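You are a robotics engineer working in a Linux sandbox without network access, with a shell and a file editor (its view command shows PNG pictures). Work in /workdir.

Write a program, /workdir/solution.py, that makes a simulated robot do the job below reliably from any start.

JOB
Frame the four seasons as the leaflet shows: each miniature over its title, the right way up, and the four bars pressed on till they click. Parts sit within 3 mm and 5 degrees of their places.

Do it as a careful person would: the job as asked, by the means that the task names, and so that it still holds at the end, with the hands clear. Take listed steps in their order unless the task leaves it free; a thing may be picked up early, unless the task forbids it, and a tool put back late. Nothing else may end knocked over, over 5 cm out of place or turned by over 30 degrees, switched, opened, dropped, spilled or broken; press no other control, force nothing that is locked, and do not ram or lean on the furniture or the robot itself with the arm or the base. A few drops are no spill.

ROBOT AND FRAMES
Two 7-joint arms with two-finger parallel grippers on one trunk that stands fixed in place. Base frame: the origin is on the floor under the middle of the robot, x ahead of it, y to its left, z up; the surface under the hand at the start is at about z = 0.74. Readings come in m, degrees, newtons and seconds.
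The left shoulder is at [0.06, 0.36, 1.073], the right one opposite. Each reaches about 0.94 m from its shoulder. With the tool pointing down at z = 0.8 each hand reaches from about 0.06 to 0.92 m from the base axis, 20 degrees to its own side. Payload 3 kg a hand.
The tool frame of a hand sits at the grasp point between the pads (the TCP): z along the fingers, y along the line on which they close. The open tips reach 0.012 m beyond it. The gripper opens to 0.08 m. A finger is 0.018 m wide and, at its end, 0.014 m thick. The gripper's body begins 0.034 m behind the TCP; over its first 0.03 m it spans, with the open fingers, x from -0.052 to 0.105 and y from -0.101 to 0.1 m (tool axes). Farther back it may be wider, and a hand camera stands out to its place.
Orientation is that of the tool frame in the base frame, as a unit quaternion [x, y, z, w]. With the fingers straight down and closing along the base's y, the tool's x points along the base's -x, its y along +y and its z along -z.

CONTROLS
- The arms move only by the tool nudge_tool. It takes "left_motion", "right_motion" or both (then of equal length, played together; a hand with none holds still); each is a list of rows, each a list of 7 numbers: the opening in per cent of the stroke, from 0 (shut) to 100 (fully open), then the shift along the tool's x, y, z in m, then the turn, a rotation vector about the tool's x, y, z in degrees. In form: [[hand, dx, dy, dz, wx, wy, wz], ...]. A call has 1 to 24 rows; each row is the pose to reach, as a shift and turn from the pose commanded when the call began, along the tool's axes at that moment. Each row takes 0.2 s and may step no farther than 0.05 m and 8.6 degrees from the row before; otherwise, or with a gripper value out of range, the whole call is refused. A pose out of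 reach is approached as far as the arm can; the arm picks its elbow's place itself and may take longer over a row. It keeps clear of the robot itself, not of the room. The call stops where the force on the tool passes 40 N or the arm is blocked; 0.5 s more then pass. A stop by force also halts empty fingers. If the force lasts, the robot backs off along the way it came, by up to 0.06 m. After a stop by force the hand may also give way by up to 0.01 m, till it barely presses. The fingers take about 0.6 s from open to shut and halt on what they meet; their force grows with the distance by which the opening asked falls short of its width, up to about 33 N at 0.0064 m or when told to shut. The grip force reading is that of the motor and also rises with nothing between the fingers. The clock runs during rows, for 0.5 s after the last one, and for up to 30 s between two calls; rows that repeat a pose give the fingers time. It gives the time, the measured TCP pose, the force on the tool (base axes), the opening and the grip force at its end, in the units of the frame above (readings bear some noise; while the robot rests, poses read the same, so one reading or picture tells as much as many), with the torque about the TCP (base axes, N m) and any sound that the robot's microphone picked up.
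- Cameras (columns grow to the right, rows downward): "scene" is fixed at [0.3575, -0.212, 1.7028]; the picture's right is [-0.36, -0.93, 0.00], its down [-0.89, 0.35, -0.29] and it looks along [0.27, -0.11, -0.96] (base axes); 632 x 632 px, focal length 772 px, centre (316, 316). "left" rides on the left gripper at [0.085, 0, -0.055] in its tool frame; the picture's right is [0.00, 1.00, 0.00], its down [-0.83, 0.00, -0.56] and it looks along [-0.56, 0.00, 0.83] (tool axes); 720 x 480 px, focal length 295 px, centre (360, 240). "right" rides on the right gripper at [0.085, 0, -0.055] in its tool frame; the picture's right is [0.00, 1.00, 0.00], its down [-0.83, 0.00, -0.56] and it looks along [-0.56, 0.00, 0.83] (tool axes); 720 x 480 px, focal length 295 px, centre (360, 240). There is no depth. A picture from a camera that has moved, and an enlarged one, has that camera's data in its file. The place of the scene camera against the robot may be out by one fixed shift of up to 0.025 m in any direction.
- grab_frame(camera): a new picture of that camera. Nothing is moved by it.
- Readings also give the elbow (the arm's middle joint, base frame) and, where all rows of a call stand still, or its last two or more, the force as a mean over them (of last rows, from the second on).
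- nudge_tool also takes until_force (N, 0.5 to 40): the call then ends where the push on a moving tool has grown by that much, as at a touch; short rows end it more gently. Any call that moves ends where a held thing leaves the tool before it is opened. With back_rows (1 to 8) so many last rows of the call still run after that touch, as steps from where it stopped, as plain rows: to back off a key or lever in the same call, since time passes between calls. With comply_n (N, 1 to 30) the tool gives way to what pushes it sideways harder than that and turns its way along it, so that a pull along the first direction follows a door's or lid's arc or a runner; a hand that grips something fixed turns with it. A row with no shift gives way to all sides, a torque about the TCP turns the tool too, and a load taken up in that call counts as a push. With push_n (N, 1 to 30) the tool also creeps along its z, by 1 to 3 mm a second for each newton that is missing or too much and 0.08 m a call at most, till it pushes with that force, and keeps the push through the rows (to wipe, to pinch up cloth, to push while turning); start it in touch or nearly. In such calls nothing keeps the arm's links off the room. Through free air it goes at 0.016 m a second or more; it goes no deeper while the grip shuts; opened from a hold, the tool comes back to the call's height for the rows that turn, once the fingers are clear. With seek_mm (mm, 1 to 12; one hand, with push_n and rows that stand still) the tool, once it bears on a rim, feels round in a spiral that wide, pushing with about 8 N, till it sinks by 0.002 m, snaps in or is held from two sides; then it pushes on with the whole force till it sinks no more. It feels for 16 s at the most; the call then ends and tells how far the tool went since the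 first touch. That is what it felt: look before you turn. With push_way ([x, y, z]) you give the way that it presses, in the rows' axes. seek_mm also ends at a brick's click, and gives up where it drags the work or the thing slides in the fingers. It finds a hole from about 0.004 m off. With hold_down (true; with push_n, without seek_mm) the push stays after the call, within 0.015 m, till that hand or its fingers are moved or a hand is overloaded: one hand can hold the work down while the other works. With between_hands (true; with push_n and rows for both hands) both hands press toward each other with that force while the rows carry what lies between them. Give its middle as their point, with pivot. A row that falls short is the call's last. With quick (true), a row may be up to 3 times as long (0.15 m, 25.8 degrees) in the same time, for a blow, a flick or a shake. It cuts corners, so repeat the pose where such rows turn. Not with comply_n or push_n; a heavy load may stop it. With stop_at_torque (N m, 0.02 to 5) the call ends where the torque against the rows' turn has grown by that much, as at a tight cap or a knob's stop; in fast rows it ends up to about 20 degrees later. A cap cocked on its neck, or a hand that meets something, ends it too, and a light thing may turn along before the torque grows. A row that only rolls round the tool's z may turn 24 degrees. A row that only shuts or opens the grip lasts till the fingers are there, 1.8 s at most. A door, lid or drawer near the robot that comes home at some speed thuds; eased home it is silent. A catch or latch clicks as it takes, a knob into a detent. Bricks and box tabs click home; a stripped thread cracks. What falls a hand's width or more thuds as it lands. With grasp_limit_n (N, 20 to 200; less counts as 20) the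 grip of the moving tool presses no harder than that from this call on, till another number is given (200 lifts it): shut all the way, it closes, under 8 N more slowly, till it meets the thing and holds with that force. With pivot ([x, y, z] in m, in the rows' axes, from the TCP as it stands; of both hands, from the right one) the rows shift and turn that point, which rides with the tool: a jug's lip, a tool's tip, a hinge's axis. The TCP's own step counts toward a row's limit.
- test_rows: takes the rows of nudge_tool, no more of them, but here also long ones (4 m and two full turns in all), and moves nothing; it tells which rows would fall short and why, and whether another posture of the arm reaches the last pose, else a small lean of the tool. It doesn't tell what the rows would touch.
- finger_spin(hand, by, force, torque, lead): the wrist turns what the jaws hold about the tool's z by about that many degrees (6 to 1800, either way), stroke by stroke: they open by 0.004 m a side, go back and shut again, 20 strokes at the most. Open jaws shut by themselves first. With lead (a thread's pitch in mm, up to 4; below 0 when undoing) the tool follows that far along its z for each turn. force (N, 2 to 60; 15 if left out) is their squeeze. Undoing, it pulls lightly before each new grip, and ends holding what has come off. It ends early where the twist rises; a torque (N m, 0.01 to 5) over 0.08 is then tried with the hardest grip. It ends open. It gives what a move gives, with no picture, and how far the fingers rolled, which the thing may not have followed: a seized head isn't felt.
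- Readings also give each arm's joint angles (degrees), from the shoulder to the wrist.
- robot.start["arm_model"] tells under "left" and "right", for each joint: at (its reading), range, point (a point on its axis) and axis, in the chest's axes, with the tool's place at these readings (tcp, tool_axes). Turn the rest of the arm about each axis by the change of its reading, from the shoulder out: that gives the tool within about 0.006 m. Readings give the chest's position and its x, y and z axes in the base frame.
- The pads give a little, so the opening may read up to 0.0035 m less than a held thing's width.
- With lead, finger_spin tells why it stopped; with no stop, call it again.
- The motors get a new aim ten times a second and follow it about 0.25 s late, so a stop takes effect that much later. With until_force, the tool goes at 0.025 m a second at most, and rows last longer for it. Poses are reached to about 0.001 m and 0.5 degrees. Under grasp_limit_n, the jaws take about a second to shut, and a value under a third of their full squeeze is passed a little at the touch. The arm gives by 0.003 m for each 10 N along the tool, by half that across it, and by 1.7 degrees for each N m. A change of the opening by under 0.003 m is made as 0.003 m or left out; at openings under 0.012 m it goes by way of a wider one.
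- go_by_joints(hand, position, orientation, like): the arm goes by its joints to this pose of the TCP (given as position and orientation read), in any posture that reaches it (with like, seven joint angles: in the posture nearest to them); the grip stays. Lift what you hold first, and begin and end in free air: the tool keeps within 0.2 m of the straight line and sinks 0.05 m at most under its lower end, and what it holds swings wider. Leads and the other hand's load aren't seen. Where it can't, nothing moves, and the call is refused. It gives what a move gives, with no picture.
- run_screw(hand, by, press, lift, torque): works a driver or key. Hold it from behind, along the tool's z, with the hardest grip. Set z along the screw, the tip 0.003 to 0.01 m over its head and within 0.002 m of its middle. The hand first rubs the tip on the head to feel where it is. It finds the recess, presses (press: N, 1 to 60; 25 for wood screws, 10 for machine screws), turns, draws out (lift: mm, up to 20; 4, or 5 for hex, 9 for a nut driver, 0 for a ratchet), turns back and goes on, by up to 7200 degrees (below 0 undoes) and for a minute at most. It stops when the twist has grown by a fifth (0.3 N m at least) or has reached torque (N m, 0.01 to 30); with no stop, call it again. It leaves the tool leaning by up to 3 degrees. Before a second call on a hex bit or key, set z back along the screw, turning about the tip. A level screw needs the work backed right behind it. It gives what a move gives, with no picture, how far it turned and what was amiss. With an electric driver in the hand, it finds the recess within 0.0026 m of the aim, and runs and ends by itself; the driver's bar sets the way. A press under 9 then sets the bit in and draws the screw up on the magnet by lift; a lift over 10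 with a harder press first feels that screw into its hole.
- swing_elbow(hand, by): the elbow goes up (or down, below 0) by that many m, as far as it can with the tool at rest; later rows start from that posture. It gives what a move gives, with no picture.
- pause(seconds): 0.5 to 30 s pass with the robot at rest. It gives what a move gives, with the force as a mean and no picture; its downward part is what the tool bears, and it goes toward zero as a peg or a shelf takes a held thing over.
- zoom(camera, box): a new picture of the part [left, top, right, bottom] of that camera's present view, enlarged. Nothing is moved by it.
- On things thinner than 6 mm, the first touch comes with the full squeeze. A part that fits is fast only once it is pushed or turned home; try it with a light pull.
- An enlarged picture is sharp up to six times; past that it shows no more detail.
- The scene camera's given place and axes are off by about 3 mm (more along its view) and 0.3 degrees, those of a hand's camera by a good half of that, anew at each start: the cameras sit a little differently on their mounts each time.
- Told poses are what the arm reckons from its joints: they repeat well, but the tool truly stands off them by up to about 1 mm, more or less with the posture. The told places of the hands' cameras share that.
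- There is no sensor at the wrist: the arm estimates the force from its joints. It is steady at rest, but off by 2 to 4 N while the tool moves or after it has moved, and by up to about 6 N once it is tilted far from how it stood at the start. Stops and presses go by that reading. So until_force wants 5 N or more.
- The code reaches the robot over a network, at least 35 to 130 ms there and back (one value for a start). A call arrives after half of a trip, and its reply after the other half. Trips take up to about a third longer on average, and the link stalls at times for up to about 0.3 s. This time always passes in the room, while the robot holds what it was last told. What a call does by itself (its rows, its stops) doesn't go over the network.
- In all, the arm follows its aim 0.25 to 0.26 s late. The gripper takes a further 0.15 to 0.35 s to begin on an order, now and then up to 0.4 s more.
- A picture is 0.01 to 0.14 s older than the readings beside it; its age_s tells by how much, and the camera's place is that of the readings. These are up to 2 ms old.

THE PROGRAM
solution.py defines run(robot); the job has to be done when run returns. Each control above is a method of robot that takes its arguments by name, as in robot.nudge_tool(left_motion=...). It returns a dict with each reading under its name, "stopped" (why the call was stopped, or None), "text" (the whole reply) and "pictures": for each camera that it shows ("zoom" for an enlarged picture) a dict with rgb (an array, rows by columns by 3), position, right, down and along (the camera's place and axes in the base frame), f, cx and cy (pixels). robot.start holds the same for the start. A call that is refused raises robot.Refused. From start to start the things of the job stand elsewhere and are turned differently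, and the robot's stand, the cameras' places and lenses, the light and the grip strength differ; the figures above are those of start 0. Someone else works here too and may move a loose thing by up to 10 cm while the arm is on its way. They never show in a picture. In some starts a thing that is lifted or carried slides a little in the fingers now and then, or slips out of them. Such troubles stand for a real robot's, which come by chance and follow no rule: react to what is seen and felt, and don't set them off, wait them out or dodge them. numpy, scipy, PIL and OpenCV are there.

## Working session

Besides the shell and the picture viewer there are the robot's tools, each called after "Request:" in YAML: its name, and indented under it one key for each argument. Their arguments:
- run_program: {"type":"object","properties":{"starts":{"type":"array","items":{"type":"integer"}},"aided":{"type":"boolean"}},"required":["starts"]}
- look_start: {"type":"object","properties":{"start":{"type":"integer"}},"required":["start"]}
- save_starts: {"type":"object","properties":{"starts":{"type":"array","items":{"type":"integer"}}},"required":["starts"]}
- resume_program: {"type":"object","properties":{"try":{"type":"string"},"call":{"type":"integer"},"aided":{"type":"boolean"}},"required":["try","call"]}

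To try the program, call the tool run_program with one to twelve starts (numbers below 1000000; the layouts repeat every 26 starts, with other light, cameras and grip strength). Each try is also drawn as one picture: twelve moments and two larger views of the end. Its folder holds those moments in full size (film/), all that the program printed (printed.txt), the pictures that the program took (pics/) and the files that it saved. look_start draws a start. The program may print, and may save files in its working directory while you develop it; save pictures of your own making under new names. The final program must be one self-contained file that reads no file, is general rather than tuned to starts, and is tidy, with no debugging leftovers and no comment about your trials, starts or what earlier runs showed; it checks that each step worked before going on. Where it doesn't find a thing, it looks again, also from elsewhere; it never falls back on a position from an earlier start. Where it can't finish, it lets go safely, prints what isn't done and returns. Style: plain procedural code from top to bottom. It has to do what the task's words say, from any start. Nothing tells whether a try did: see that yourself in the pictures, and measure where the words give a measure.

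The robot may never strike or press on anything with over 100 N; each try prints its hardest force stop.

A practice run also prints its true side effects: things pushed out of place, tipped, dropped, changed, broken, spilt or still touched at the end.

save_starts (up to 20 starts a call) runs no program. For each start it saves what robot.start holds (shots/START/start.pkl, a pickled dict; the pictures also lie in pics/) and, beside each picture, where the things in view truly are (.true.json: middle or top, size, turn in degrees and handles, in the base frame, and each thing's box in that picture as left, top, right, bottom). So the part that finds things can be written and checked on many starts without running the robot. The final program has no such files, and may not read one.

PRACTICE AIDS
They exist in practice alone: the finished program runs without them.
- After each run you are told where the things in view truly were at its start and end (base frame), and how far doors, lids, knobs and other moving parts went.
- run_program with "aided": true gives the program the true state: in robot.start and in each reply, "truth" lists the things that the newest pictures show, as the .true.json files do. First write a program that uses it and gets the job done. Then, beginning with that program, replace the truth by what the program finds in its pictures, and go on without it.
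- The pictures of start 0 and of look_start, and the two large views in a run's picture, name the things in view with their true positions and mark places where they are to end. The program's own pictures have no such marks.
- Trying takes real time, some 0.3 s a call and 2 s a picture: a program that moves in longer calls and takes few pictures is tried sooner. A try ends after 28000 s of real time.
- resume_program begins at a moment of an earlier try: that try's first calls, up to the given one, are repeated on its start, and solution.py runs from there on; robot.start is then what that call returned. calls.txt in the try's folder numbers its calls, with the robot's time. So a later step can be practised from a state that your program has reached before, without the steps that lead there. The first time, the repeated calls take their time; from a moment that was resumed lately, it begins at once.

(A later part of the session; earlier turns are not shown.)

```bash
cd /workdir; cat dev/src/p3.py
```

```text
# ---------------------------------------------------------------- room for the hand

def hand_pose(stance):
    """The hand's pose for a stance: x, y, z, then yaw, pitch and roll from straight down."""
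    pose = shift(*stance[:3])
    pose[:3, :3] = Rotation.from_euler("ZYX", stance[3:], degrees=True).as_matrix()
    return pose @ DOWN


def bearing(point):
    return np.degrees(np.arctan2(point[1] - SHOULDER[1], point[0] - SHOULDER[0]))


def stance_of(pose):
    yaw, pitch, roll = Rotation.from_matrix((pose @ DOWN)[:3, :3]).as_euler("ZYX", degrees=True)
    return np.r_[pose[:3, 3], wrapped(yaw, bearing(pose[:3, 3]) + np.mean(YAW_RANGE) - 180), pitch, roll]


def wrist_of(pose):
    axis = pose[:3, 2]
    flange = pose[:3, 3] - 0.207 * axis
    return flange + 0.088 * unit(np.cross(axis, np.cross(SHOULDER - flange, axis)))


def stretch(pose):
    return np.linalg.norm(wrist_of(pose) - SHOULDER)


def bend(pose):
    """The angle between forearm and hand; where it is small, the elbow swings about wildly."""
    way = wrist_of(pose) - SHOULDER
    length, level = np.linalg.norm(way), np.hypot(*way[:2])
    at_wrist = np.arccos(min((length ** 2 + FOREARM ** 2 - UPPER_ARM ** 2) / (2 * length * FOREARM), 1))
    outward = np.arctan2(pose[:2, 2] @ way[:2] / level, -pose[2, 2])
    return 90 - FOREARM_KINK - np.degrees(at_wrist - np.arctan2(way[2], level) + outward)


def in_reach(pose):
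    yaw = stance_of(pose)[3] - bearing(pose[:3, 3])
    return REACH[0] < stretch(pose) < REACH[1] and YAW_RANGE[0] < yaw < YAW_RANGE[1] and bend(pose) > LEAST_BEND


def skin(box, face):
    """The box's corners and a grid of points on one of its level faces (1: low z, 2: high z)."""
    pose, low, high = box
    xs, ys = (np.linspace(low[k], high[k], int((high[k] - low[k]) / 0.008) + 2) for k in (0, 1))
    return np.vstack([corners(box), placed(pose, list(itertools.product(xs, ys, [box[face][2]])))])


@functools.cache
def hand_skin(opening):
    return np.vstack([skin(box, 2) for box in hand_boxes(np.eye(4), opening)])


@functools.cache
def underside(kind):
    points = skin(block(np.eye(4), SIZE[kind]), 1)
    return points[points[:, 2] == 0]


def seat_pose(world, seat):
    return world.board @ seat_on_board(seat)


def seat_error(world, seat, pose):
    """The part's pose as seen from its seat; a bar may lie either way round."""
    error = between(seat_pose(world, seat), pose)
    if SEATS[seat][0] not in SEASONS and error[0, 0] < 0:
        error = error @ turn(z=180)
    return untwist(error)


def lies_in_seat(world, seat, pose):
    return (abs(seat_error(world, seat, pose)) < (0.0025, 0.0025, 0.0035, 3, 3, 3)).all()


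def free_seats(world, kind=None):
    return [seat for seat, (wanted, *_) in enumerate(SEATS)
            if seat not in world.filled and UPRIGHT.get(kind, kind) in (None, wanted)]


def seated_boxes(world):
    return [block(seat_pose(world, seat), SIZE[SEATS[seat][0]]) for seat in world.filled]


def loose_boxes(world, apart_from=None):
    return [block(part.pose, SIZE[part.kind]) for part in world.loose if part is not apart_from]


def board_boxes(world):
    pegs = [block(world.board @ shift(x, y), (0.006, 0.006, PEG_TOP)) for x, y in PEGS]
    return [block(world.board, BOARD), block(world.board, MAT)] + pegs + seated_boxes(world)


def room(world, pose, points, boxes):
    """The least gap of points that ride on the hand from table, wall, leaflet and the boxes."""
    points = placed(pose, points)
    x, y, height = (points - (0, 0, world.table)).T
    lean = np.radians(LEAFLET_LEAN)
    gaps = [height.min(), y.min() - world.wall - 0.006, wrist_of(pose)[1] - world.wall - 0.11,
            np.maximum((world.foot - x) * np.cos(lean) + height * np.sin(lean), world.side - y).min()]
    low = points[height < 0.065]
    return min(gaps + [gap_to(box, low).min() for box in boxes if len(low)])


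def clutter_gap(world, points):
    """The least gap of the points from things that are no part of the kit."""
    aside = world.clutter.query(points[:, :2], distance_upper_bound=0.05)[0]
    return min(np.maximum(aside, points[:, 2] - world.table - CLUTTER_HEIGHT).min(), 0.05)


# ---------------------------------------------------------------- room for the elbow

def arm_model(start):
    """The right arm in the base frame: joint readings and ranges, their axes, and the hand's pose."""
    model, chest = start["arm_model"]["right"], shift(*start["chest position"])
    chest[:3, :3] = np.transpose(start["chest axes"])
    hand = shift(*model["tcp"])
    hand[:3, :3] = Rotation.from_matrix(np.transpose(model["tool_axes"])).as_matrix()
    axes = np.array(model["axis"]) @ chest[:3, :3].T
    return Record(at=np.array(model["at"]), range=np.transpose(model["range"]), hand=chest @ hand,
                  points=placed(chest, model["point"]), axes=axes / np.linalg.norm(axes, axis=1, keepdims=True))


def arm_at(arm, joints):
    """The hand's pose at these joint angles, a point on each joint's axis, and the axes."""
    turns = Rotation.from_rotvec(arm.axes * (joints - arm.at)[:, None], degrees=True).as_matrix()
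    link, points, axes = np.eye(4), [], []
    for point, axis, rotation in zip(arm.points, arm.axes, turns):
        points.append(placed(link, point))
        axes.append(link[:3, :3] @ axis)
        step = shift(*point - rotation @ point)
        step[:3, :3] = rotation
        link = link @ step
    return link @ arm.hand, np.array(points), np.array(axes)


def joints_for(arm, joints, pose, swing=0.0):
    """The joint angles that reach the pose by the least change, with the third one swung by so much."""
    for wish in (swing, 0, 0, 0):
        hand, points, axes = arm_at(arm, joints)
        slopes = np.vstack([np.cross(axes, hand[:3, 3] - points).T, axes.T])
        inverse = slopes.T @ np.linalg.inv(slopes @ slopes.T + 1e-5 * np.eye(6))
        error = np.r_[(pose - hand)[:3, 3], Rotation.from_matrix(pose[:3, :3] @ hand[:3, :3].T).as_rotvec()]
        idle = (np.eye(7) - inverse @ slopes)[2]
        change = np.degrees(inverse @ error) + idle * wish / max(idle[2], 0.1)
        joints = np.clip(joints + change * min(1, 15 / (abs(change).max() + 1e-9)), *arm.range)
    return joints


def swing_wanted(joints):
    """How far the third joint is from where it holds the elbow a little inward of the arm's plane."""
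    return -np.clip(1.5 * joints[1], 0, 35) - joints[2]


def elbow_room(world, joints):
    _, points, axes = arm_at(world.arm, joints)
    return points[3, 1] - world.wall - np.dot(ELBOW_SIZE, (abs(axes[3, 1]), np.hypot(*axes[3, ::2])))


def steady_rows(world, poses):
    """How many of the poses the arm can pass before its elbow strays or nears the wall."""
    joints = world.joints
    for count, pose in enumerate(poses):
        joints = joints_for(world.arm, joints, pose)
        if abs(swing_wanted(joints)) > 32 or elbow_room(world, joints) < 0.04:
            return count
    return len(poses)


# ---------------------------------------------------------------- moving

def pose_in(reply, hand):
    pose = shift(*reply[hand + "_position"])
    pose[:3, :3] = Rotation.from_quat(reply[hand + "_orientation"]).as_matrix()
    return pose


def rows_for(start, poses, opening):
    return [[100 * opening / STROKE, *untwist(between(start, pose)).tolist()] for pose in poses]


def send(world, poses, **options):
    """Moves the right hand through the poses and keeps track of where it is."""
    reply = world.robot.nudge_tool(right_motion=rows_for(world.hand, poses, world.opening), **options)
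    world.hand = pose_in(reply, "right") if reply["stopped"] else poses[-1]
    world.joints, world.width = np.array(reply["right_joint angles"]), reply["right_gripper_width"]
    world.clicked |= any(sound in reply["text"] for sound in ("snap", "click"))
    return reply


def tuck_elbow(world):
    """Swings the elbow back to its safe place, in short moves so that the hand stays where it is."""
    orientation = Rotation.from_matrix(world.hand[:3, :3]).as_quat().tolist()
    for _ in range(8):
        joints = world.joints
        for _ in range(3):
            joints = joints_for(world.arm, joints, world.hand, np.clip(0.8 * swing_wanted(joints), -6, 6))
        if abs(joints[2] - world.joints[2]) < 3:
            return
        try:
            reply = world.robot.go_by_joints(hand="right", position=world.hand[:3, 3].tolist(),
                                             orientation=orientation, like=joints.tolist())
        except world.robot.Refused:
            return
        world.joints = np.array(reply["right_joint angles"])
        if reply["stopped"]:
            world.hand = pose_in(reply, "right")
            raise Trouble(f"the elbow was stopped: {reply['stopped']}")


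def shares(change, step):
    """How much of a shift and turn is made by each row, easing in and out."""
    count = max(np.linalg.norm(change[:3]) / step, np.linalg.norm(change[3:]) / 6.8)
    speeds = np.r_[0.5, np.ones(int(count)), 0.5]
    return np.cumsum(speeds) / speeds.sum() if count > 0.005 else []


def sweep(stances, step):
    """Poses along straight legs between the stances."""
    return [hand_pose(start + (end - start) * share)
            for start, end in zip(stances, stances[1:]) for share in shares(end - start, step)]


def follow(world, stances, step, free_height=np.inf):
    """Moves through the stances and comes to rest; nothing is meant to be touched on the way.

    The elbow drifts as the hand moves. Above the free height it is tucked back whenever need be.
    """
    poses = sweep(stances, step) + [hand_pose(stances[-1])] * 3
    while poses:
        rows = poses[:24]
        if world.hand[2, 3] > free_height and steady_rows(world, rows) < len(rows):
            tuck_elbow(world)
        steady = steady_rows(world, rows)
        stops = [count + 1 for count, pose in enumerate(rows) if pose[2, 3] > free_height]
        if stops and steady < len(rows):
            rows = rows[:max([stops[0]] + [count for count in stops if count <= steady])]
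        reply, poses = send(world, rows), poses[len(rows):]
        if reply["stopped"]:
            raise Trouble(f"a move was stopped: {reply['stopped']}")
    if np.linalg.norm(reply["right_position"] - stances[-1][:3]) > 0.008:
        world.hand = pose_in(reply, "right")
        raise Trouble("the hand fell short of its place")


def move(world, goal, step=0.01):
    follow(world, [stance_of(world.hand), stance_of(goal)], step)


def touch(world, goal, force=7):
    """Goes slowly straight to the goal or until the hand meets something; tells whether it did."""
    poses = sweep([stance_of(world.hand), stance_of(goal)], 0.002)[-22:]
    return bool(send(world, poses + [goal] * 2, until_force=force)["stopped"])


def set_opening(world, opening):
    world.opening = min(opening, STROKE)
    send(world, [world.hand] * 4)


def legs(start, end, low, high):
    """Ways between two stances, within two heights: straight, or turning the hand at some spot."""
    first, last = (np.r_[stance[:2], np.clip(stance[2], low, high), stance[3:]] for stance in (start, end))
    yield [first, last]
    for lean, spot in itertools.product((1, 0), (first[:2], last[:2], (first[:2] + last[:2]) / 2, *TURNING_SPOTS)):
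        yaws = np.clip([first[3], last[3]], *(bearing(spot) + np.array(YAW_RANGE)))
        yield [first, *(np.r_[spot, s[2], yaw, lean * s[4:]] for s, yaw in zip((first, last), yaws)), last]


def travel(world, goal):
    """Takes the hand, and what it holds, to the goal by the lowest route that keeps clear."""
    start, end = stance_of(world.hand), stance_of(goal)
    points, boxes = hand_skin(world.width), loose_boxes(world, world.held)
    if world.board is not None:
        boxes += board_boxes(world)
    heights, rise = (0.10, 0.16), np.inf
    if world.held:
        points = np.vstack([points, placed(world.grip, underside(world.held.kind))])
        heights, rise = (0.042, 0.052, 0.07, 0.10), 0.02
    floor = world.table + max(pose[2, 3] - placed(pose, points)[:, 2].min() for pose in (world.hand, goal))
    least_bend = min(EASY_BEND, bend(world.hand), bend(goal)) - 3
    routes = []
    for height, leg in ((h, leg) for h in heights for leg in legs(start, end, floor + h, floor + h + rise)):
        poses = sweep(leg, 0.02) + [hand_pose(leg[-1])]
        gaps = np.array([min(room(world, pose, points, boxes), clutter_gap(world, placed(pose, points)))
                         for pose in poses])
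        cost = (40 * np.maximum(0.011 - gaps, 0).sum() + 100 * max(max(map(stretch, poses)) - REACH[1], 0)
                + 0.03 * max(least_bend - min(map(bend, poses)), 0))
        routes.append((cost + 3 * height + 0.001 * len(poses), leg, height))
        if cost == 0:
            break
    _, leg, height = min(routes, key=lambda route: route[0])
    follow(world, [start, *leg, end], 0.025 if world.held else 0.04, floor + height - 0.002)


def move_left(world, goal, opening, step=0.03):
    """Moves the left hand straight to the goal; gives its opening there."""
    change = untwist(between(world.left, goal))
    poses = [world.left @ twist(change * share) for share in shares(change, step)] + [goal] * 4
    while poses:
        rows, poses = poses[:24], poses[24:]
        reply = world.robot.nudge_tool(left_motion=rows_for(world.left, rows, opening))
        world.left = pose_in(reply, "left") if reply["stopped"] else rows[-1]
        if reply["stopped"]:
            raise Trouble(f"the left hand was stopped: {reply['stopped']}")
    return reply["left_gripper_width"]


# ---------------------------------------------------------------- looking

def look(world, box=None):
    """A picture from the right hand, with the corrected pose of its camera."""
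    if box is None:
        picture = world.robot.grab_frame(camera="right")["pictures"]["right"]
    else:
        picture = world.robot.zoom(camera="right", box=[int(value) for value in box])["pictures"]["zoom"]
    view = make_view(picture, [])
    world.hand = view.told @ np.linalg.inv(LENS)
    view.screen, view.camera = hand_boxes(world.hand, world.width), view.told @ world.mount
    return view


def look_at(world, box):
    """An enlarged picture of the box."""
    pixels = project(world.frame, world.hand @ LENS @ world.mount, corners(box))
    size = np.array(world.frame.rgb.shape[1::-1])
    low = np.clip(pixels.min(0) - 25, 0, size - (180, 120))
    return look(world, [*low, *np.clip(pixels.max(0) + 25, low + (180, 120), size)])


def go_to_see(world, target, distance, yaw, pitch):
    """Brings the target into the clear part of the picture; tells whether the hand could go there."""
    pose = hand_pose([0, 0, 0, yaw, pitch, 0])
    pose[:3, 3] = target - pose[:3, :3] @ (LENS[:3, 3] + distance * CLEAR_SIGHT)
    possible = in_reach(pose) and bend(pose) > EASY_BEND and room(world, pose, hand_skin(STROKE), []) > 0.01
    if possible:
        travel(world, pose)
    return possible


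def fit_part(world, view, part, guess, propped, reach=0.004):
    """The part's pose near the guess, and the quality of the fit."""
    if part.kind in SEASONS:
        return fit_face(view, world.faces.get(part.kind, part.face), guess, np.eye(4),
                        PROPPED_MINIATURE if propped else LYING_FLAT)
    boxes = [] if propped else loose_boxes(world, part) + seated_boxes(world)
    return fit_bar(view, part.kind, guess, np.eye(4), PROPPED_BAR if propped else LYING_FLAT, boxes, reach)


def fit_board(world, view, guess, reach):
    boxes = seated_boxes(world) + loose_boxes(world, world.held)
    if world.held:
        boxes.append(block(world.hand @ world.grip, SIZE[world.held.kind] + (0.004, 0.002, 0)))
    boxes = [(pose, low, high - (0, 0, 0.0015)) for pose, low, high in boxes]
    return fit(view, board_marks(world.filled), guess, (0.01, 0.01, 0.002, 0.2, 0.2, 3), boxes, reach)


def find_board(world, view):
    """Finds the board by its pattern or, if something lies across that, by its edges where it was last seen."""
    plan = plan_view(view, view.camera, AREA, world.table + MAT[2], 0.003)
    score, middle, yaw = best_matches(plan, {"board": board_pattern(0.003, world.filled)}, 4, plan.seen)["board"]
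    guesses = [lying(*middle[:2], world.table, yaw)] if score > 0.55 else []
    for guess in guesses + ([] if world.board is None else [world.board]):
        world.board = guess
        pose, quality = fit_board(world, view, guess, 0.008)
        if quality > 0.6:
            world.board = lying(*pose[:2, 3], world.table, yaw_of(pose))
            return
    raise Trouble("the backboard is not in sight")


def within_limits(world, plan, margin=0.0):
    """The cells of the plan that are seen and lie clear of the leaflet and the wall."""
    x, y = plan.points[..., 0], plan.points[..., 1]
    return plan.seen & (np.maximum(world.foot - x, world.side - y) > margin) & (y > world.wall + margin)


def missing(world, kind):
    """How many parts of this kind are neither seated nor known to lie loose."""
    seats = free_seats(world, kind)
    return len(seats) and len(seats) - sum(free_seats(world, part.kind) == seats for part in world.loose)


def check_bars(world, view):
    """Counts the bars that have clicked as seated only while they show in their seats."""
    for seat in world.pressed:
        world.filled[seat] = seat_on_board(seat)
        if lacks_stripe(view, SEATS[seat][0], seat_pose(world, seat)):
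            del world.filled[seat]


def check_windows(world, view):
    """Strikes off miniatures that no longer show in their windows, and takes up those that newly do."""
    for seat, kind in enumerate(SEASONS):
        face = skin(block(seat_pose(world, seat), SIZE[kind]), 2)
        if kind in world.faces and hidden(view.camera[:3, 3], face, loose_boxes(world)).mean() < 0.1:
            pose, quality = fit_face(view, world.faces[kind], seat_pose(world, seat), np.eye(4), LYING_FLAT)
            if quality < 0.6 or not lies_in_seat(world, seat, pose):
                world.filled.pop(seat, None)
            elif seat not in world.filled:
                yield Record(kind=kind, pose=pose, face=None, sure=True, propped=False)


def seek_miniature(world, view, kind):
    """Searches round the place where a miniature was last seen; it may have fallen onto something."""
    steps = sorted(itertools.product(np.arange(-2, 3) * 0.06, repeat=2), key=np.linalg.norm)
    for step in steps:
        point = np.r_[world.last_seen[kind][:2, 3] + step, world.table + 0.012]
        if in_picture(view, project(view, view.camera, point)):
            pose, quality = seek_face(view, world.faces[kind], point)
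            if quality > 0.75 and -0.02 < pose[2, 3] - world.table < 0.06:
                yield Record(kind=kind, pose=pose, face=None, sure=False, propped=True)
                return


def sight_miniatures(world, view):
    """The miniatures that are not yet seated; only those that lie flat on the table are sure."""
    patterns = {kind: miniature_pattern(kind, 0.0025) for kind in SEASONS if missing(world, kind)}
    plan = plan_view(view, view.camera, AREA, world.table + SIZE[SEASONS[0]][2], 0.0025)
    for kind, (score, middle, yaw) in best_matches(plan, patterns, 8, within_limits(world, plan)).items():
        guess = lying(*middle[:2], world.table, yaw)
        if kind in world.faces:
            pose, quality = fit_face(view, world.faces[kind], guess, np.eye(4), LYING_FLAT)
            sure = quality > 0.75 and gap_to(block(world.board, BOARD), pose[:3, 3]) > 0.02
        else:
            pose, quality = fit(view, part_marks(kind), guess, LYING_FLAT, [], 0.004)
            sure = score > 0.7 and quality > 0.3
        if sure:
            pose = lying(*pose[:2, 3], world.table, yaw_of(pose))
            yield Record(kind=kind, pose=pose, face=face_picture(view, view.rgb, pose), sure=True, propped=False)
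        elif kind in world.faces:
            yield from seek_miniature(world, view, kind)


def sight_bars(world, view):
    """The stripes that may belong to loose bars, as if these lay flat on the table."""
    plan = plan_view(view, view.camera, AREA, world.table + SIZE["long bar"][2], 0.001)
    seated = [block(seat_pose(world, seat) @ shift(z=SIZE[SEATS[seat][0]][2]), SIZE[SEATS[seat][0]] * (1, 0.5, 0.01))
              for seat in world.filled if SEATS[seat][0] not in SEASONS]
    for middle, yaw, length in find_stripes(plan, within_limits(world, plan, 0.008)):
        for kind in BARS:
            if -0.013 < length - SIZE[kind][0] < 0.025 and not hidden(view.camera[:3, 3], middle[None], seated)[0]:
                guess = lying(*middle[:2], world.table, yaw)
                pose, quality = fit_bar(view, kind, guess, np.eye(4), LYING_FLAT, [], 0.002)
                sure = quality > 0.72 and gap_to(block(world.board, BOARD), placed(guess, underside(kind))).min() > 0
                pose = lying(*pose[:2, 3], world.table, yaw_of(pose)) if sure else guess
                yield Record(kind=kind, pose=pose, sure=sure, propped=False)


def bar_boxes(world):
    seated = [block(seat_pose(world, seat), SIZE[SEATS[seat][0]]) for seat in world.filled if SEATS[seat][0] in BARS]
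    return seated + [block(part.pose, SIZE[part.kind]) for part in world.loose if part.kind not in SEASONS]


def sight_fallen_bars(world, view):
    """Brown strips that may be missing bars, as if these lay on their sides on the table."""
    patterns = {kind: strip_pattern(kind, 0.002) for kind in UPRIGHT if "fallen" in kind and missing(world, kind)}
    if not patterns:
        return
    plan = plan_view(view, view.camera, AREA, world.table + SIZE["fallen long bar"][2], 0.002)
    brown = sample(silhouettes(view, world.board[:3, 3]), project(view, view.camera, plan.points)) > 0.5
    brown &= within_limits(world, plan)
    brown[brown] = ~hidden(view.camera[:3, 3], plan.points[brown], bar_boxes(world), 0.002)
    for _ in range(3):
        plan.tones = np.float32(brown)
        kind, (score, middle, yaw) = max(best_matches(plan, patterns, 2, brown).items(), key=lambda match: match[1][0])
        if score < 0.55:
            return
        pose = lying(*middle[:2], world.table, yaw)
        brown &= gap_to(block(pose, SIZE[kind]), plan.points) > 0.008
        yield Record(kind=kind, pose=pose, sure=False, propped=False)


def top_ends(kind, pose):
    """The ends of the middle line of a bar's top."""
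    length, _, height = SIZE[kind]
    return placed(pose, [(-length / 2, 0, height), (length / 2, 0, height)])


def pose_between(first, last):
    """The unrolled pose midway between two points, with its x toward the last."""
    x, y, z = last - first
    return lying(*(first + last) / 2, np.degrees(np.arctan2(y, x))) @ turn(y=-np.degrees(np.arctan2(z, np.hypot(x, y))))


def sight_plane(kind, pose, eye):
    """The downward normal of the plane through the eye and the middle line of the bar's top."""
    normal = unit(np.cross(*top_ends(kind, pose) - eye))
    return normal if normal[2] < 0 else -normal


def triangulate(first, second, kind, guess):
    """An unrolled bar's pose near the guess, from its edges in two views; with its quality."""
    def fitted(view, ends, spread, reach):
        return fit_bar(view, kind, pose_between(*ends) @ shift(z=-SIZE[kind][2]), np.eye(4), spread, [], reach)

    eye, near = first.camera[:3, 3], second.camera[:3, 3]
    pose, _ = fitted(first, top_ends(kind, guess), PROPPED_BAR, 0.004)
    ends, normal = top_ends(kind, pose), sight_plane(kind, pose, eye)
    pose, _ = max((fitted(second, ends + unit(eye - ends) * np.array(lifts)[:, None], PROPPED_BAR, 0.004)
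                   for lifts in itertools.product((-0.006, 0, 0.006), repeat=2)), key=lambda result: result[1])
    rays = top_ends(kind, pose) - near
    return fitted(second, near + rays * ((eye - near) @ normal / (rays @ normal))[:, None], TRIANGULATED, 0.001)


def identify_bar(world, first, second, part):
    """The kind and pose of the bar that two views show near the part's guessed place; None if there is none."""
    bar = UPRIGHT.get(part.kind, part.kind)
    ends, score = trace_axis(first, second, SIZE[bar][0], top_ends(part.kind, part.pose))
    axis = pose_between(*ends)
    known = any(gap_to(box, placed(axis, [(-0.04, 0, 0), (0.04, 0, 0)])).max() < 0 for box in bar_boxes(world))
    if known or score < 0.55:
        return None
    upright, kind = axis @ shift(z=-SIZE[bar][2] / 2), bar
    if lacks_stripe(second, bar, upright):
        kind = f"upturned {bar}" if shows_holes(second, bar, upright) else f"fallen {bar}"
    guess = axis @ shift(z=-SIZE[kind][2] / 2)
    flat = fit_bar(second, kind, lying(*guess[:2, 3], world.table, yaw_of(guess)), np.eye(4), LYING_FLAT, [], 0.004)
    for pose, quality in (flat, triangulate(first, second, kind, guess)):
        if quality > 0.65 and (abs(top_ends(kind, between(guess, pose)) - top_ends(kind, shift())) < AGREED).all():
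            return kind, pose
    return f"tumbled {bar}", upright


def view_closely(world, part, eye):
    """A picture of the part from close by; of a bar, from well aside of the eye. None if the hand cannot go there."""
    if part.kind in SEASONS:
        way, slant, distance = -part.pose[:3, 2], 30, 0.15
    else:
        way, slant, distance = unit(part.pose[:3, 3] - eye) + 0.6 * sight_plane(part.kind, part.pose, eye), 0, 0.2
    angles = itertools.product(yaw_of(part.pose) + np.arange(0, 360, 45), (15, 0, -15, -30))
    angles = sorted(angles, key=lambda pair: abs(
        angle_between(way, hand_pose([0, 0, 0, *pair, 0])[:3, :3] @ CLEAR_SIGHT) - slant) + abs(pair[1]) / 5)
    if any(go_to_see(world, part.pose[:3, 3] + (0, 0, 0.025), distance, *pair) for pair in angles[:14]):
        return look(world)
    return None


def inspect(world, part, first):
    """Looks closely at a part, seen in the first view, that may lie on something; tells whether it is there."""
    view, found = view_closely(world, part, first.camera[:3, 3]), None
    if view and part.kind in SEASONS:
        pose, quality = fit_part(world, view, part, part.pose, True)
        found = (part.kind, pose) if quality > 0.75 else None
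    elif view:
        found = identify_bar(world, first, view, part)
    if not found:
        return part.sure
    kind, pose = found
    heights = placed(pose, underside(kind))[:, 2] - world.table
    if not -0.010 < heights.min() < 0.045:
        return part.sure
    raised = heights.max() > 0.007 or "tumbled" in kind
    if raised or kind != part.kind or not part.sure:
        part.kind, part.pose = kind, pose if raised else lying(*pose[:2, 3], world.table, yaw_of(pose))
    seated = kind not in UPRIGHT and any(lies_in_seat(world, seat, pose) for seat in free_seats(world, kind))
    part.propped = raised and not seated
    return True


def survey(world, overview, suspect=None):
    """Finds the board, the loose parts, the limits of the table and what else stands on it.

    Doubtful parts, and those of the suspect kind, get a second look from close by.
    """
    set_opening(world, STROKE)
    travel(world, hand_pose(overview))
    view = look(world, OVERVIEW_BOX)
    world.loose = []
    find_board(world, view)
    check_bars(world, view)
    plan = plan_view(view, view.camera, AREA, world.table, 0.002)
    world.wall, world.side, world.foot, world.front, bare = find_limits(plan, world.board)
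    for sight in (sight_bars, sight_fallen_bars, check_windows, sight_miniatures):
        for part in sorted(sight(world, view), key=lambda part: not part.sure):
            if missing(world, part.kind):
                if part.sure and part.kind != suspect or inspect(world, part, view):
                    world.loose.append(part)
                    world.last_seen[part.kind] = part.pose
    points = plan.points[~bare & within_limits(world, plan, 0.01)]
    points = points[points[:, 0] > world.front + 0.01]
    known = hidden(view.camera[:3, 3], points, board_boxes(world) + loose_boxes(world), 0.008)
    world.clutter = cKDTree(points[~known, :2])


def calibrate(world):
    """Finds how the camera truly sits on the hand, and the table's height, from views of the board."""
    views, edges, boxes = [], [], loose_boxes(world)
    for yaw, pitch in CALIBRATION_VIEWS:
        if go_to_see(world, world.board[:3, 3], 0.27, bearing(world.board[:3, 3]) + yaw, pitch):
            view = look_at(world, block(world.board, BOARD))
            seen, quality = fit(view, board_marks({}), world.board, (0.01, 0.01, 0.01, 1, 1, 2),
                                boxes, 0.008)
            if quality > 0.7:
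                views.append(view)
                edges.append(find_edges(view, board_marks({}), seen, boxes, 0.0007))
    if len(views) < 4:
        raise Trouble("too few good views of the backboard")

    def errors(values):
        mount, board, *wobbles = map(twist, values.reshape(-1, 6))
        return np.concatenate([misses(view, view.told @ mount @ wobble, world.board @ board, found)
                               for view, wobble, found in zip(views, wobbles, edges)])

    spread = np.ravel([(0.003, 0.003, 0.005, 0.2, 0.2, 0.2), (0.01, 0.01, 0.001, 0.01, 0.01, 2)]
                      + [(0.0003, 0.0003, 0.0003, 0.04, 0.04, 0.04)] * len(views))
    values = np.zeros(len(spread))
    for tolerance in (30, 3):
        values = adjust(errors, values, spread, np.concatenate([trust_in(found) for found in edges]), tolerance)
    if np.quantile(abs(errors(values)), 0.85) > 2.5:
        raise Trouble("the views of the backboard do not agree")
    world.mount, world.table = twist(values[:6]), world.table + values[8]
    world.calibrated = True
```

```bash
cd /workdir; head -c 29000 dev/src/p4.py
```

```text
# ---------------------------------------------------------------- choosing a grip

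def make_grasp(kind, side, along=0, skew=0, pitch=0, roll=0):
    """A grip: the hand's pose in the part's frame before and after the pads have squared the part."""
    length, width, height = SIZE[kind]
    depth = 0.009 if kind in SEASONS else 0.016 if "tumbled" in kind else 0.0095 if roll else 0.007
    middle, tool = turn(z=side) @ shift(-along, 0, height - depth / 2), DOWN @ shift(z=depth / 2 - TIP)
    span = length if side % 180 else width
    slant, tilt = np.radians(abs(skew)), np.radians(abs(roll))
    opening = span / np.cos(slant) + 0.022 * np.tan(slant) + depth * np.sin(tilt) + 0.010
    opening += 0.008 if "tumbled" in kind else 0
    return Record(pose=middle @ turn(z=skew) @ turn(y=pitch) @ turn(x=roll) @ tool,
                  squared=middle @ turn(y=pitch) @ tool, span=span, opening=round(opening, 3),
                  cost=abs(pitch) + 2 * abs(roll) + 2 * abs(skew) + 400 * abs(along) + 0.1 * (side % 180))


def upright_grasps(kind):
    """Grips that can set the part into its seat, with its near end in the camera's view."""
    if kind in SEASONS:
        choices = itertools.product((0, 90, 180, 270), (0, -0.008, 0.008))
    else:
        choices = itertools.product((0, 180), (0.032, 0.045) if kind == "long bar" else (0, 0.015, 0.03))
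    return [make_grasp(kind, *choice) for choice in choices]


def leaning_grasps(kind):
    if kind in SEASONS:
        choices = itertools.product((0, 90, 180, 270), (0, -0.01, 0.01), range(-24, 25, 6),
                                    range(-40, 41, 8), (0, -5, 5))
    else:
        choices = itertools.product((0, 180), (0, -0.02, 0.02, -0.04, 0.04), (0,),
                                    range(-30, 31, 10), range(-33, 34, 3))
    grasps = [make_grasp(kind, *choice) for choice in choices]
    return sorted((grasp for grasp in grasps if grasp.opening < STROKE + 0.005), key=lambda grasp: grasp.cost)


def hand_room(world, hand, opening, boxes):
    """The room that the hand has at this pose and on its approach; below 0 if out of reach."""
    poses = [hand, hand @ shift(z=-APPROACH)]
    if not all(in_reach(pose) for pose in poses):
        return -1.0
    return min(room(world, pose, hand_skin(min(opening, STROKE)), boxes) for pose in poses)


def direct_grasp(world, part, pose, seat):
    """The best upright grip that works both at this pose and at the seat, if there is one."""
    others = loose_boxes(world, part)
    neighbours = seated_boxes(world) if part.kind in SEASONS else []
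    rated = []
    for grasp in upright_grasps(part.kind):
        gap = hand_room(world, pose @ grasp.pose, grasp.opening, others + board_boxes(world)) - world.caution
        if gap > 0.002 and part.kind not in UPRIGHT:
            hand = seat_pose(world, seat) @ grasp.pose
            gap = min(gap, hand_room(world, hand, grasp.span + 0.006, others + neighbours))
        if gap > 0.002:
            crowding = clutter_gap(world, placed(pose @ grasp.pose, hand_skin(grasp.opening)))
            rated.append((grasp.cost - 8000 * min(gap, 0.005) - 1000 * min(crowding, 0.01), grasp))
    return min(rated, key=lambda rating: rating[0])[1] if rated else None


def leeway(world, part, pose):
    """How far the part, at this pose, would lie from other things and from the leaflet and the wall."""
    points = placed(pose, underside(part.kind))
    x, y, _ = points.T
    boxes = loose_boxes(world, part) + [block(world.board, BOARD)]
    return min(y.min() - world.wall, np.maximum(world.foot - x, world.side - y).min(), x.min() - world.front + 0.03,
               clutter_gap(world, points), *(gap_to(box, points).min() for box in boxes))


def free_places(world, part):
    """Places on the bare table for the part, the nearest first."""
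    places = []
    for x, y, spin in itertools.product(np.arange(world.front + 0.03, world.foot - 0.07, 0.025),
                                        np.arange(world.wall + 0.13, 0.1, 0.03), range(-180, 180, 45)):
        pose = lying(x, y, world.table, yaw_of(part.pose) + spin)
        if leeway(world, part, pose) > 0.027 and bend(pose @ DOWN) > EASY_BEND:
            places.append((np.linalg.norm(pose[:2, 3] - part.pose[:2, 3]) + abs(spin) / 1500, pose))
    return [pose for _, pose in sorted(places, key=lambda place: place[0])]


def possible_grasps(world, part, boxes):
    """The grips that can take the part where it lies, each with its room; the best first."""
    rated = []
    for grasp in leaning_grasps(part.kind):
        if len(rated) >= 12 and grasp.cost > min(rating[0] for rating in rated) + 50:
            break
        gap = hand_room(world, part.pose @ grasp.pose, grasp.opening, boxes)
        if gap > 0.001 + world.caution:
            rated.append((grasp.cost - 10000 * min(gap, 0.005), gap, grasp))
    return [(gap, grasp) for _, gap, grasp in sorted(rated, key=lambda rating: rating[0])[:12]]


def detour(world, part, seat, away_from=None):
    """A grip that can take the part and a free place from which an upright grip will do, or None."""
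    boxes = loose_boxes(world, part) + board_boxes(world)
    places = [place for place in free_places(world, part)
              if away_from is None or gap_to(block(place, SIZE[part.kind]), away_from[:3, 3]) > 0.10]
    for gap, grasp in possible_grasps(world, part, boxes):
        for place in places:
            hand = place @ grasp.squared
            if bend(hand) > EASY_BEND and hand_room(world, hand, grasp.span + 0.012, boxes) > min(gap, 0.003) - 0.0005:
                if direct_grasp(world, part, place, seat):
                    return grasp, place
    return None


def next_seat(world, kind=None):
    """The first free seat (for this kind) in the leaflet's order; of two for like bars, the nearer one."""
    seats = free_seats(world, kind or SEATS[free_seats(world)[0]][0])
    return min(seats, key=lambda seat: seat_pose(world, seat)[0, 3])


def way_for(world, part, seat):
    """A grip for the part and the free place that it has to go to first (or None); None if there is no way."""
    for _ in range(0 if part.propped else 1 if part.kind in SEASONS else 2):
        grasp = direct_grasp(world, part, part.pose, seat)
        if grasp:
            return grasp, None
        if part.kind not in SEASONS:
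            part.pose = part.pose @ turn(z=180)
    return detour(world, part, seat)


def next_move(world, seat):
    """The part to deal with, the grip for it (None: it cannot be taken) and where it has to go first.

    Parts that have fallen onto something come first, then the one for this seat, then those that are in its way.
    """
    def distance(part, pose):
        return gap_to(block(part.pose, SIZE[part.kind]), pose[:3, 3])

    due = sorted((part for part in world.loose if part.propped), key=lambda part: -part.pose[2, 3])
    if not due and missing(world, SEATS[seat][0]):
        raise Trouble(f"a {SEATS[seat][0]} is not in sight")
    due = due or sorted((part for part in world.loose if seat in free_seats(world, part.kind)),
                        key=lambda part: np.linalg.norm(part.pose[:2, 3] - world.board[:2, 3]))
    ways = []
    for part in due:
        way = way_for(world, part, next_seat(world, part.kind))
        if way and (way[1] is None or part.propped):
            return part, *way
        ways += [(part, *way)] if way else []
    if ways:
        return ways[0]
    for part in sorted(world.loose, key=lambda part: distance(part, due[0].pose)):
        if part is not due[0] and distance(part, due[0].pose) < 0.10:
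            way = detour(world, part, next_seat(world, part.kind), away_from=due[0].pose)
            if way:
                return part, *way
    return due[0], None, None


def best_drag(world, part):
    """The shift that gains the part the most room, without bumping into anything on the way."""
    def gain(slide):
        gaps = [leeway(world, part, shift(*slide * share) @ part.pose) for share in np.linspace(0, 1, 9)]
        if min(gaps) < min(gaps[0], 0.004) - 0.0005:
            return -1.0
        x, y = part.pose[:2, 3] + slide
        return min(gaps[-1], 0.03) + 0.3 * (min(world.foot - x, 0.1) + min(y - world.wall, 0.1))

    slides = [length * np.array([np.cos(way), np.sin(way)])
              for length in (0.02, 0.04, 0.07) for way in np.radians(range(0, 360, 15))]
    return shift(*max(slides, key=gain))


def dragging_hand(world, part, slide):
    """The most upright pose of the shut hand that rests on the part and has room all along the slide."""
    boxes, tips = loose_boxes(world, part) + board_boxes(world), corners(block(shift(z=TIP), (0.018, 0.028, 0)))
    ridge = placed(part.pose, [(0, side * SIZE[part.kind][1] / 2, SIZE[part.kind][2]) for side in (-1, 1)])
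    top = ridge[ridge[:, 2] > ridge[:, 2].max() - 0.004].mean(0)
    angles = itertools.product(yaw_of(part.pose) + np.arange(0, 360, 15), range(-56, 57, 8), range(-40, 41, 8))
    for yaw, pitch, roll in sorted(angles, key=lambda angles: np.hypot(*angles[1:])):
        hand = hand_pose([0, 0, 0, yaw, pitch, roll])
        points = placed(hand, tips)
        hand[:3, 3] = top - points[points[:, 2] < points[:, 2].min() + 0.001].mean(0)
        if all(hand_room(world, pose, 0, boxes) > 0.003 for pose in (hand, slide @ hand)):
            return hand
    raise Trouble(f"there is no way to get at the {part.kind}")


# ---------------------------------------------------------------- taking and setting down

def measure_loose(world, part):
    """Measures the part close up; the first close look at a miniature also learns its painting."""
    view = look_at(world, block(part.pose, SIZE[part.kind]))
    pose, quality = fit_part(world, view, part, part.pose, part.propped, 0.008)
    if quality > 0.55 and part.kind in SEASONS and part.kind not in world.faces:
        boxes = loose_boxes(world, part) + seated_boxes(world)
        pose, quality = fit(view, bevel_marks(part.kind), pose, NEARLY_FLAT, boxes, 0.002)
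        if quality > 0.55:
            world.faces[part.kind] = face_picture(view, softened(view, pose), pose)
    if quality < 0.55 or np.linalg.norm((pose - part.pose)[:3, 3]) > 0.014:
        raise Trouble(f"the {part.kind} is no longer where it was")
    part.pose = pose


def measure_grip(world, exact=True):
    """Finds how the held part sits in the hand by now."""
    kind = world.held.kind
    if not -0.005 < world.width - world.span < (0.012 if "tumbled" in kind else 0.005):
        raise Trouble(f"the {kind} is not between the fingers")
    if "tumbled" in kind:
        return
    view = look_at(world, block(world.hand @ world.grip, SIZE[kind]))
    if kind in SEASONS:
        starts = [(0, 0, z, 0, pitch, 0) for z in (0, 0.005) for pitch in (0, -10, 10)]
        frame, quality = fit_face(view, world.faces[kind], world.hand, world.grip, HELD_SQUARE, starts)
    else:
        frame, quality = None, 0
        for z, pitch in itertools.product((0, 0.004), (0, -3, 3, -6, 6)):
            if quality < 0.88:
                start = twist((0, 0, z, 0, pitch, 0))
                pose, rating = fit_bar(view, kind, world.hand, start @ world.grip, HELD_SQUARE, [], 0.002, exact)
                if rating > quality:
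                    frame, quality = pose @ start, rating
    if quality < 0.7:
        raise Trouble(f"the {kind} has shifted in the fingers")
    world.grip = between(world.hand, frame) @ world.grip


def hand_for(world, pose):
    """The hand's pose that brings the held part to this pose."""
    return pose @ np.linalg.inv(world.grip)


def take_hold(world, part, grasp):
    """Closes the fingers on the part. If they meet something on the way down, the next grip keeps more room."""
    world.handled, world.clicked = part.kind, False
    set_opening(world, grasp.opening)
    travel(world, part.pose @ grasp.pose @ shift(z=-APPROACH))
    if "tumbled" not in part.kind:
        measure_loose(world, part)
    move(world, part.pose @ grasp.pose @ shift(z=-0.016))
    if touch(world, part.pose @ grasp.pose):
        world.caution = min(world.caution + 0.002, 0.004)
        raise Trouble(f"the fingers met something at the {part.kind}")
    set_opening(world, grasp.span + 0.001)
    set_opening(world, 0)
    if not -0.005 < world.width - grasp.span < 0.012:
        raise Trouble(f"the {part.kind} is not between the fingers")
    world.held, world.span, world.grip, world.caution = part, grasp.span, np.linalg.inv(grasp.squared), 0.0


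def pick(world, part, grasp):
    """Takes the part and lifts it a little; if it then hangs by its very edge, it is set back."""
    take_hold(world, part, grasp)
    move(world, shift(z=0.012) @ world.hand, 0.005)
    measure_grip(world, exact=False)
    if (world.grip @ grasp.squared)[2, 3] > 0.007:
        touch(world, hand_for(world, shift(z=-0.003) @ part.pose), 5)
        let_go(world, grasp.opening - grasp.span)
        raise Trouble(f"the {part.kind} slid down in the fingers")


def drag(world, part):
    """Draws a part that cannot be taken into the open, under the shut fingertips."""
    slide = best_drag(world, part)
    hand = dragging_hand(world, part, slide)
    world.handled = part.kind
    set_opening(world, 0)
    travel(world, hand @ shift(z=-APPROACH))
    move(world, shift(z=0.008) @ hand)
    if not touch(world, shift(z=-0.008) @ hand, 6):
        raise Trouble(f"the fingers missed the {part.kind}")
    move(world, slide @ shift(z=-0.0015) @ world.hand, 0.003)
    move(world, shift(z=0.01) @ world.hand)
    move(world, world.hand @ shift(z=-APPROACH))


def let_go(world, play):
    """Opens the fingers a little and draws the hand back along them."""
    set_opening(world, world.width + play)
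    if world.held:
        world.last_seen[world.held.kind], world.held = world.hand @ world.grip, None
    move(world, world.hand @ shift(z=-APPROACH))


def set_aside(world, place):
    travel(world, hand_for(world, place @ shift(z=0.02)))
    with contextlib.suppress(Trouble):
        measure_grip(world, exact=False)
    move(world, hand_for(world, place @ shift(z=0.01)))
    touch(world, hand_for(world, place @ shift(z=-0.005)), 5)
    world.held.pose = place
    let_go(world, 0.012)


def put_down(world):
    """Sets the held part down on the nearest free place."""
    world.held.pose = world.hand @ world.grip
    boxes = loose_boxes(world, world.held) + board_boxes(world)
    for place in free_places(world, world.held):
        if hand_room(world, hand_for(world, place), world.span + 0.012, boxes) > 0.001:
            return set_aside(world, place)
    raise Trouble(f"there is no free place for the {world.held.kind}")


def take_back(world, part, middle, chuck):
    """Lets the left hand roll the bar a quarter turn toward upright, and takes it with the right one."""
    rolled = UPRIGHT[part.kind] if "fallen" in part.kind else f"fallen {UPRIGHT[part.kind]}"
    for roll, kind in ((90, rolled), (-90, rolled), (0, part.kind)):
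        move_left(world, chuck, 0)
        move_left(world, chuck @ turn(z=roll), 0)
        part.kind, part.pose, part.propped = kind, middle @ shift(z=-SIZE[kind][2] / 2), True
        with contextlib.suppress(Trouble):
            return take_hold(world, part, upright_grasps(kind)[0])
        set_opening(world, 0.04)
        move(world, middle @ DOWN @ shift(z=-0.06))
    raise Trouble(f"the {part.kind} could not be taken from the left hand")


def roll_bar(world):
    """Hands the held bar end first to the left hand, and gets it back rolled by a quarter turn."""
    part, (length, width, height) = world.held, SIZE[world.held.kind]
    if world.grip[0, 0] > 0:
        world.grip = world.grip @ turn(z=180)
    travel(world, hand_for(world, lying(*HANDOVER)))
    measure_grip(world, exact=False)
    middle = world.hand @ world.grip @ shift(z=height / 2)
    chuck = middle @ shift(length / 2 - 0.008) @ turn(y=90) @ DOWN
    try:
        move_left(world, chuck @ shift(z=-0.06), 0.05)
        move_left(world, chuck, 0.05, 0.008)
        move_left(world, chuck, width + 0.004)
        if abs(move_left(world, chuck, 0) - width) > 0.005:
            raise Trouble(f"the left hand missed the {part.kind}")
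        let_go(world, 0.015)
        take_back(world, part, middle, chuck)
    finally:
        move_left(world, world.left, 0.05)
        move_left(world, world.left @ shift(z=-0.06), 0.05)
        move_left(world, chuck @ shift(z=-0.08), 0.05)
        move_left(world, hand_pose(LEFT_REST), STROKE)
    measure_grip(world, exact=False)


def recover(world):
    """After a trouble: sets down what the hand still holds and draws the hand back."""
    with contextlib.suppress(Trouble, world.robot.Refused):
        set_opening(world, world.opening)
        if world.held and world.width > 0.01:
            move(world, shift(z=0.012) @ world.hand, 0.005)
            return put_down(world)
    with contextlib.suppress(Trouble, world.robot.Refused):
        set_opening(world, world.opening)
        if world.held and world.width > 0.01:
            touch(world, shift(z=world.table + TIP - world.hand[2, 3]) @ world.hand, 5)
        let_go(world, 0.01)


# ---------------------------------------------------------------- seating

def measure_board(world):
    view = look(world)
    pose, quality = fit_board(world, view, world.board, 0.004)
    if quality < 0.55:
        raise Trouble("the backboard is no longer where it was")
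    world.board = pose
    return view


def line_up(world, seat, height):
    """Hovers the held part over its seat until a fresh look shows it in line."""
    for _ in range(5):
        measure_board(world)
        measure_grip(world)
        error = seat_error(world, seat, world.hand @ world.grip) - (0, 0, height, 0, 0, 0)
        if (abs(error) < (0.002, 0.002, 0.003, 1.5, 1.5, 1)).all():
            return
        move(world, hand_for(world, seat_pose(world, seat) @ shift(z=height)), 0.003)
    raise Trouble(f"the {world.held.kind} would not line up with its seat")


def lower(world, seat, height):
    """Brings the lined-up part down till it meets something; gives the widest gap left under it."""
    def over(gap, slide, dip):
        way = np.sign(world.grip[0, 0])
        return hand_for(world, seat_pose(world, seat) @ shift(way * slide, 0, gap) @ turn(y=way * dip))

    steps = END_FIRST if world.held.kind == "short bar" else ((height - 0.002, 0, 0),)
    follow(world, [stance_of(world.hand)] + [stance_of(over(*step)) for step in steps], 0.001)
    touch(world, over(-0.005, steps[-1][1], 0), 11)
    measure_grip(world)
    return placed(between(seat_pose(world, seat), world.hand @ world.grip), underside(world.held.kind))[:, 2].max()


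def insert(world, seat):
    """Sets the held part into its window or onto its pegs and lets go of it."""
    part = world.held
    height = {"long bar": 0.015, "short bar": 0.031}.get(part.kind, 0.010)
    travel(world, hand_for(world, seat_pose(world, seat) @ shift(z=0.032)))
    for _ in range(4):
        line_up(world, seat, height)
        if lower(world, seat, height) < (0.003 if part.kind in SEASONS else 0.006):
            part.pose = seat_pose(world, seat)
            return let_go(world, 0.005)
        move(world, hand_for(world, seat_pose(world, seat) @ shift(z=height)), 0.003)
    raise Trouble(f"the {part.kind} would not go into its seat")


def hover(world, seat):
    """Brings the empty hand to where it would be after letting go of the part in this seat."""
    hands = [seat_pose(world, seat) @ grasp.pose for grasp in upright_grasps(SEATS[seat][0])]
    best = max(hands, key=lambda hand: min(hand_room(world, hand, 0.03, []), 0.01))
    travel(world, best @ shift(z=-APPROACH))


def press_home(world, seat):
    """Presses a bar that sits on its pegs with the shut fingertips, until it clicks."""
    top = seat_pose(world, seat) @ shift(z=SIZE[SEATS[seat][0]][2])
    hand = top @ turn(z=180 * round(yaw_of(between(top, world.hand @ DOWN)) / 180)) @ DOWN @ shift(z=-TIP)
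    set_opening(world, 0)
    for force, along in ((32, 0), (36, 0), (36, 0.02), (36, -0.02)):
        if not world.clicked:
            move(world, hand @ shift(along, 0, -0.007))
            send(world, [world.hand @ shift(z=0.001 * row) for row in range(1, 25)], until_force=force)
            move(world, world.hand @ shift(z=-0.007))
    move(world, hand @ shift(z=-APPROACH))
    if not world.clicked:
        raise Trouble(f"the {SEATS[seat][0]} did not click")
    world.clicked = False


def finish(world, seat, part):
    """Checks from close by that the part lies in its seat, and presses a bar home."""
    view = measure_board(world)
    home = seat_pose(world, seat)
    pose, quality = fit_part(world, view, part, home, True)
    if quality < 0.6 or not lies_in_seat(world, seat, pose):
        raise Trouble(f"the {part.kind} does not lie right in its seat")
    if part.kind in SEASONS:
        home = fit(view, top_marks(shift(), part.kind, 0.003), home, IN_SEAT, [], 0.001)[0]
    else:
        press_home(world, seat)
        world.pressed.add(seat)
    world.loose = [other for other in world.loose if other is not part]
    world.filled[seat] = between(world.board, home)


# ---------------------------------------------------------------- the job

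def advance(world):
    """Seats the next part, or moves one part to where it is easier to take."""
    seat = next_seat(world)
    for part in [] if any(part.propped for part in world.loose) else world.loose:
        if part.kind == SEATS[seat][0] and lies_in_seat(world, seat, part.pose):
            hover(world, seat)
            return finish(world, seat, part)
    part, grasp, place = next_move(world, seat)
    if grasp is None:
        return drag(world, part)
    pick(world, part, grasp)
    if place is not None:
        set_aside(world, place)
    elif part.kind in UPRIGHT:
        roll_bar(world)
        put_down(world)
    else:
        insert(world, seat)
        finish(world, seat, part)


def work(world):
    """Looks and advances in turn, until all is seated or no more headway is made."""
    setbacks = 0
    for _ in range(60):
        try:
            survey(world, OVERVIEWS[setbacks // 2 % len(OVERVIEWS)], world.handled if setbacks else None)
            if len(world.filled) == len(SEATS) or setbacks > 11:
                return
            if world.calibrated:
                advance(world)
            else:
                calibrate(world)
            setbacks = 0
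        except (Trouble, world.robot.Refused) as trouble:
            print(f"Looking again: {trouble}.")
            setbacks += 1
            recover(world)


def run(robot):
    world = Record(robot=robot, arm=arm_model(robot.start), joints=np.array(robot.start["right_joint angles"]),
                   hand=pose_in(robot.start, "right"), left=pose_in(robot.start, "left"), width=STROKE, opening=STROKE,
                   held=None, span=None, grip=None, handled=None, caution=0.0, clicked=False,
                   frame=make_view(robot.start["pictures"]["right"], []), mount=np.eye(4), calibrated=False,
                   table=TABLE_HEIGHT, wall=AREA[2], side=AREA[2], foot=AREA[1], front=AREA[0],
                   clutter=cKDTree(np.zeros((0, 2))), board=None, filled={}, pressed=set(), loose=[],
                   faces={}, last_seen={})
    with contextlib.suppress(Trouble):
        move_left(world, hand_pose(LEFT_REST), STROKE, 0.04)
    work(world)
    undone = [SEATS[seat][0] for seat in free_seats(world)]
    print(f"Not done: {', '.join(undone)}." if undone else "The four seasons are framed.")
```

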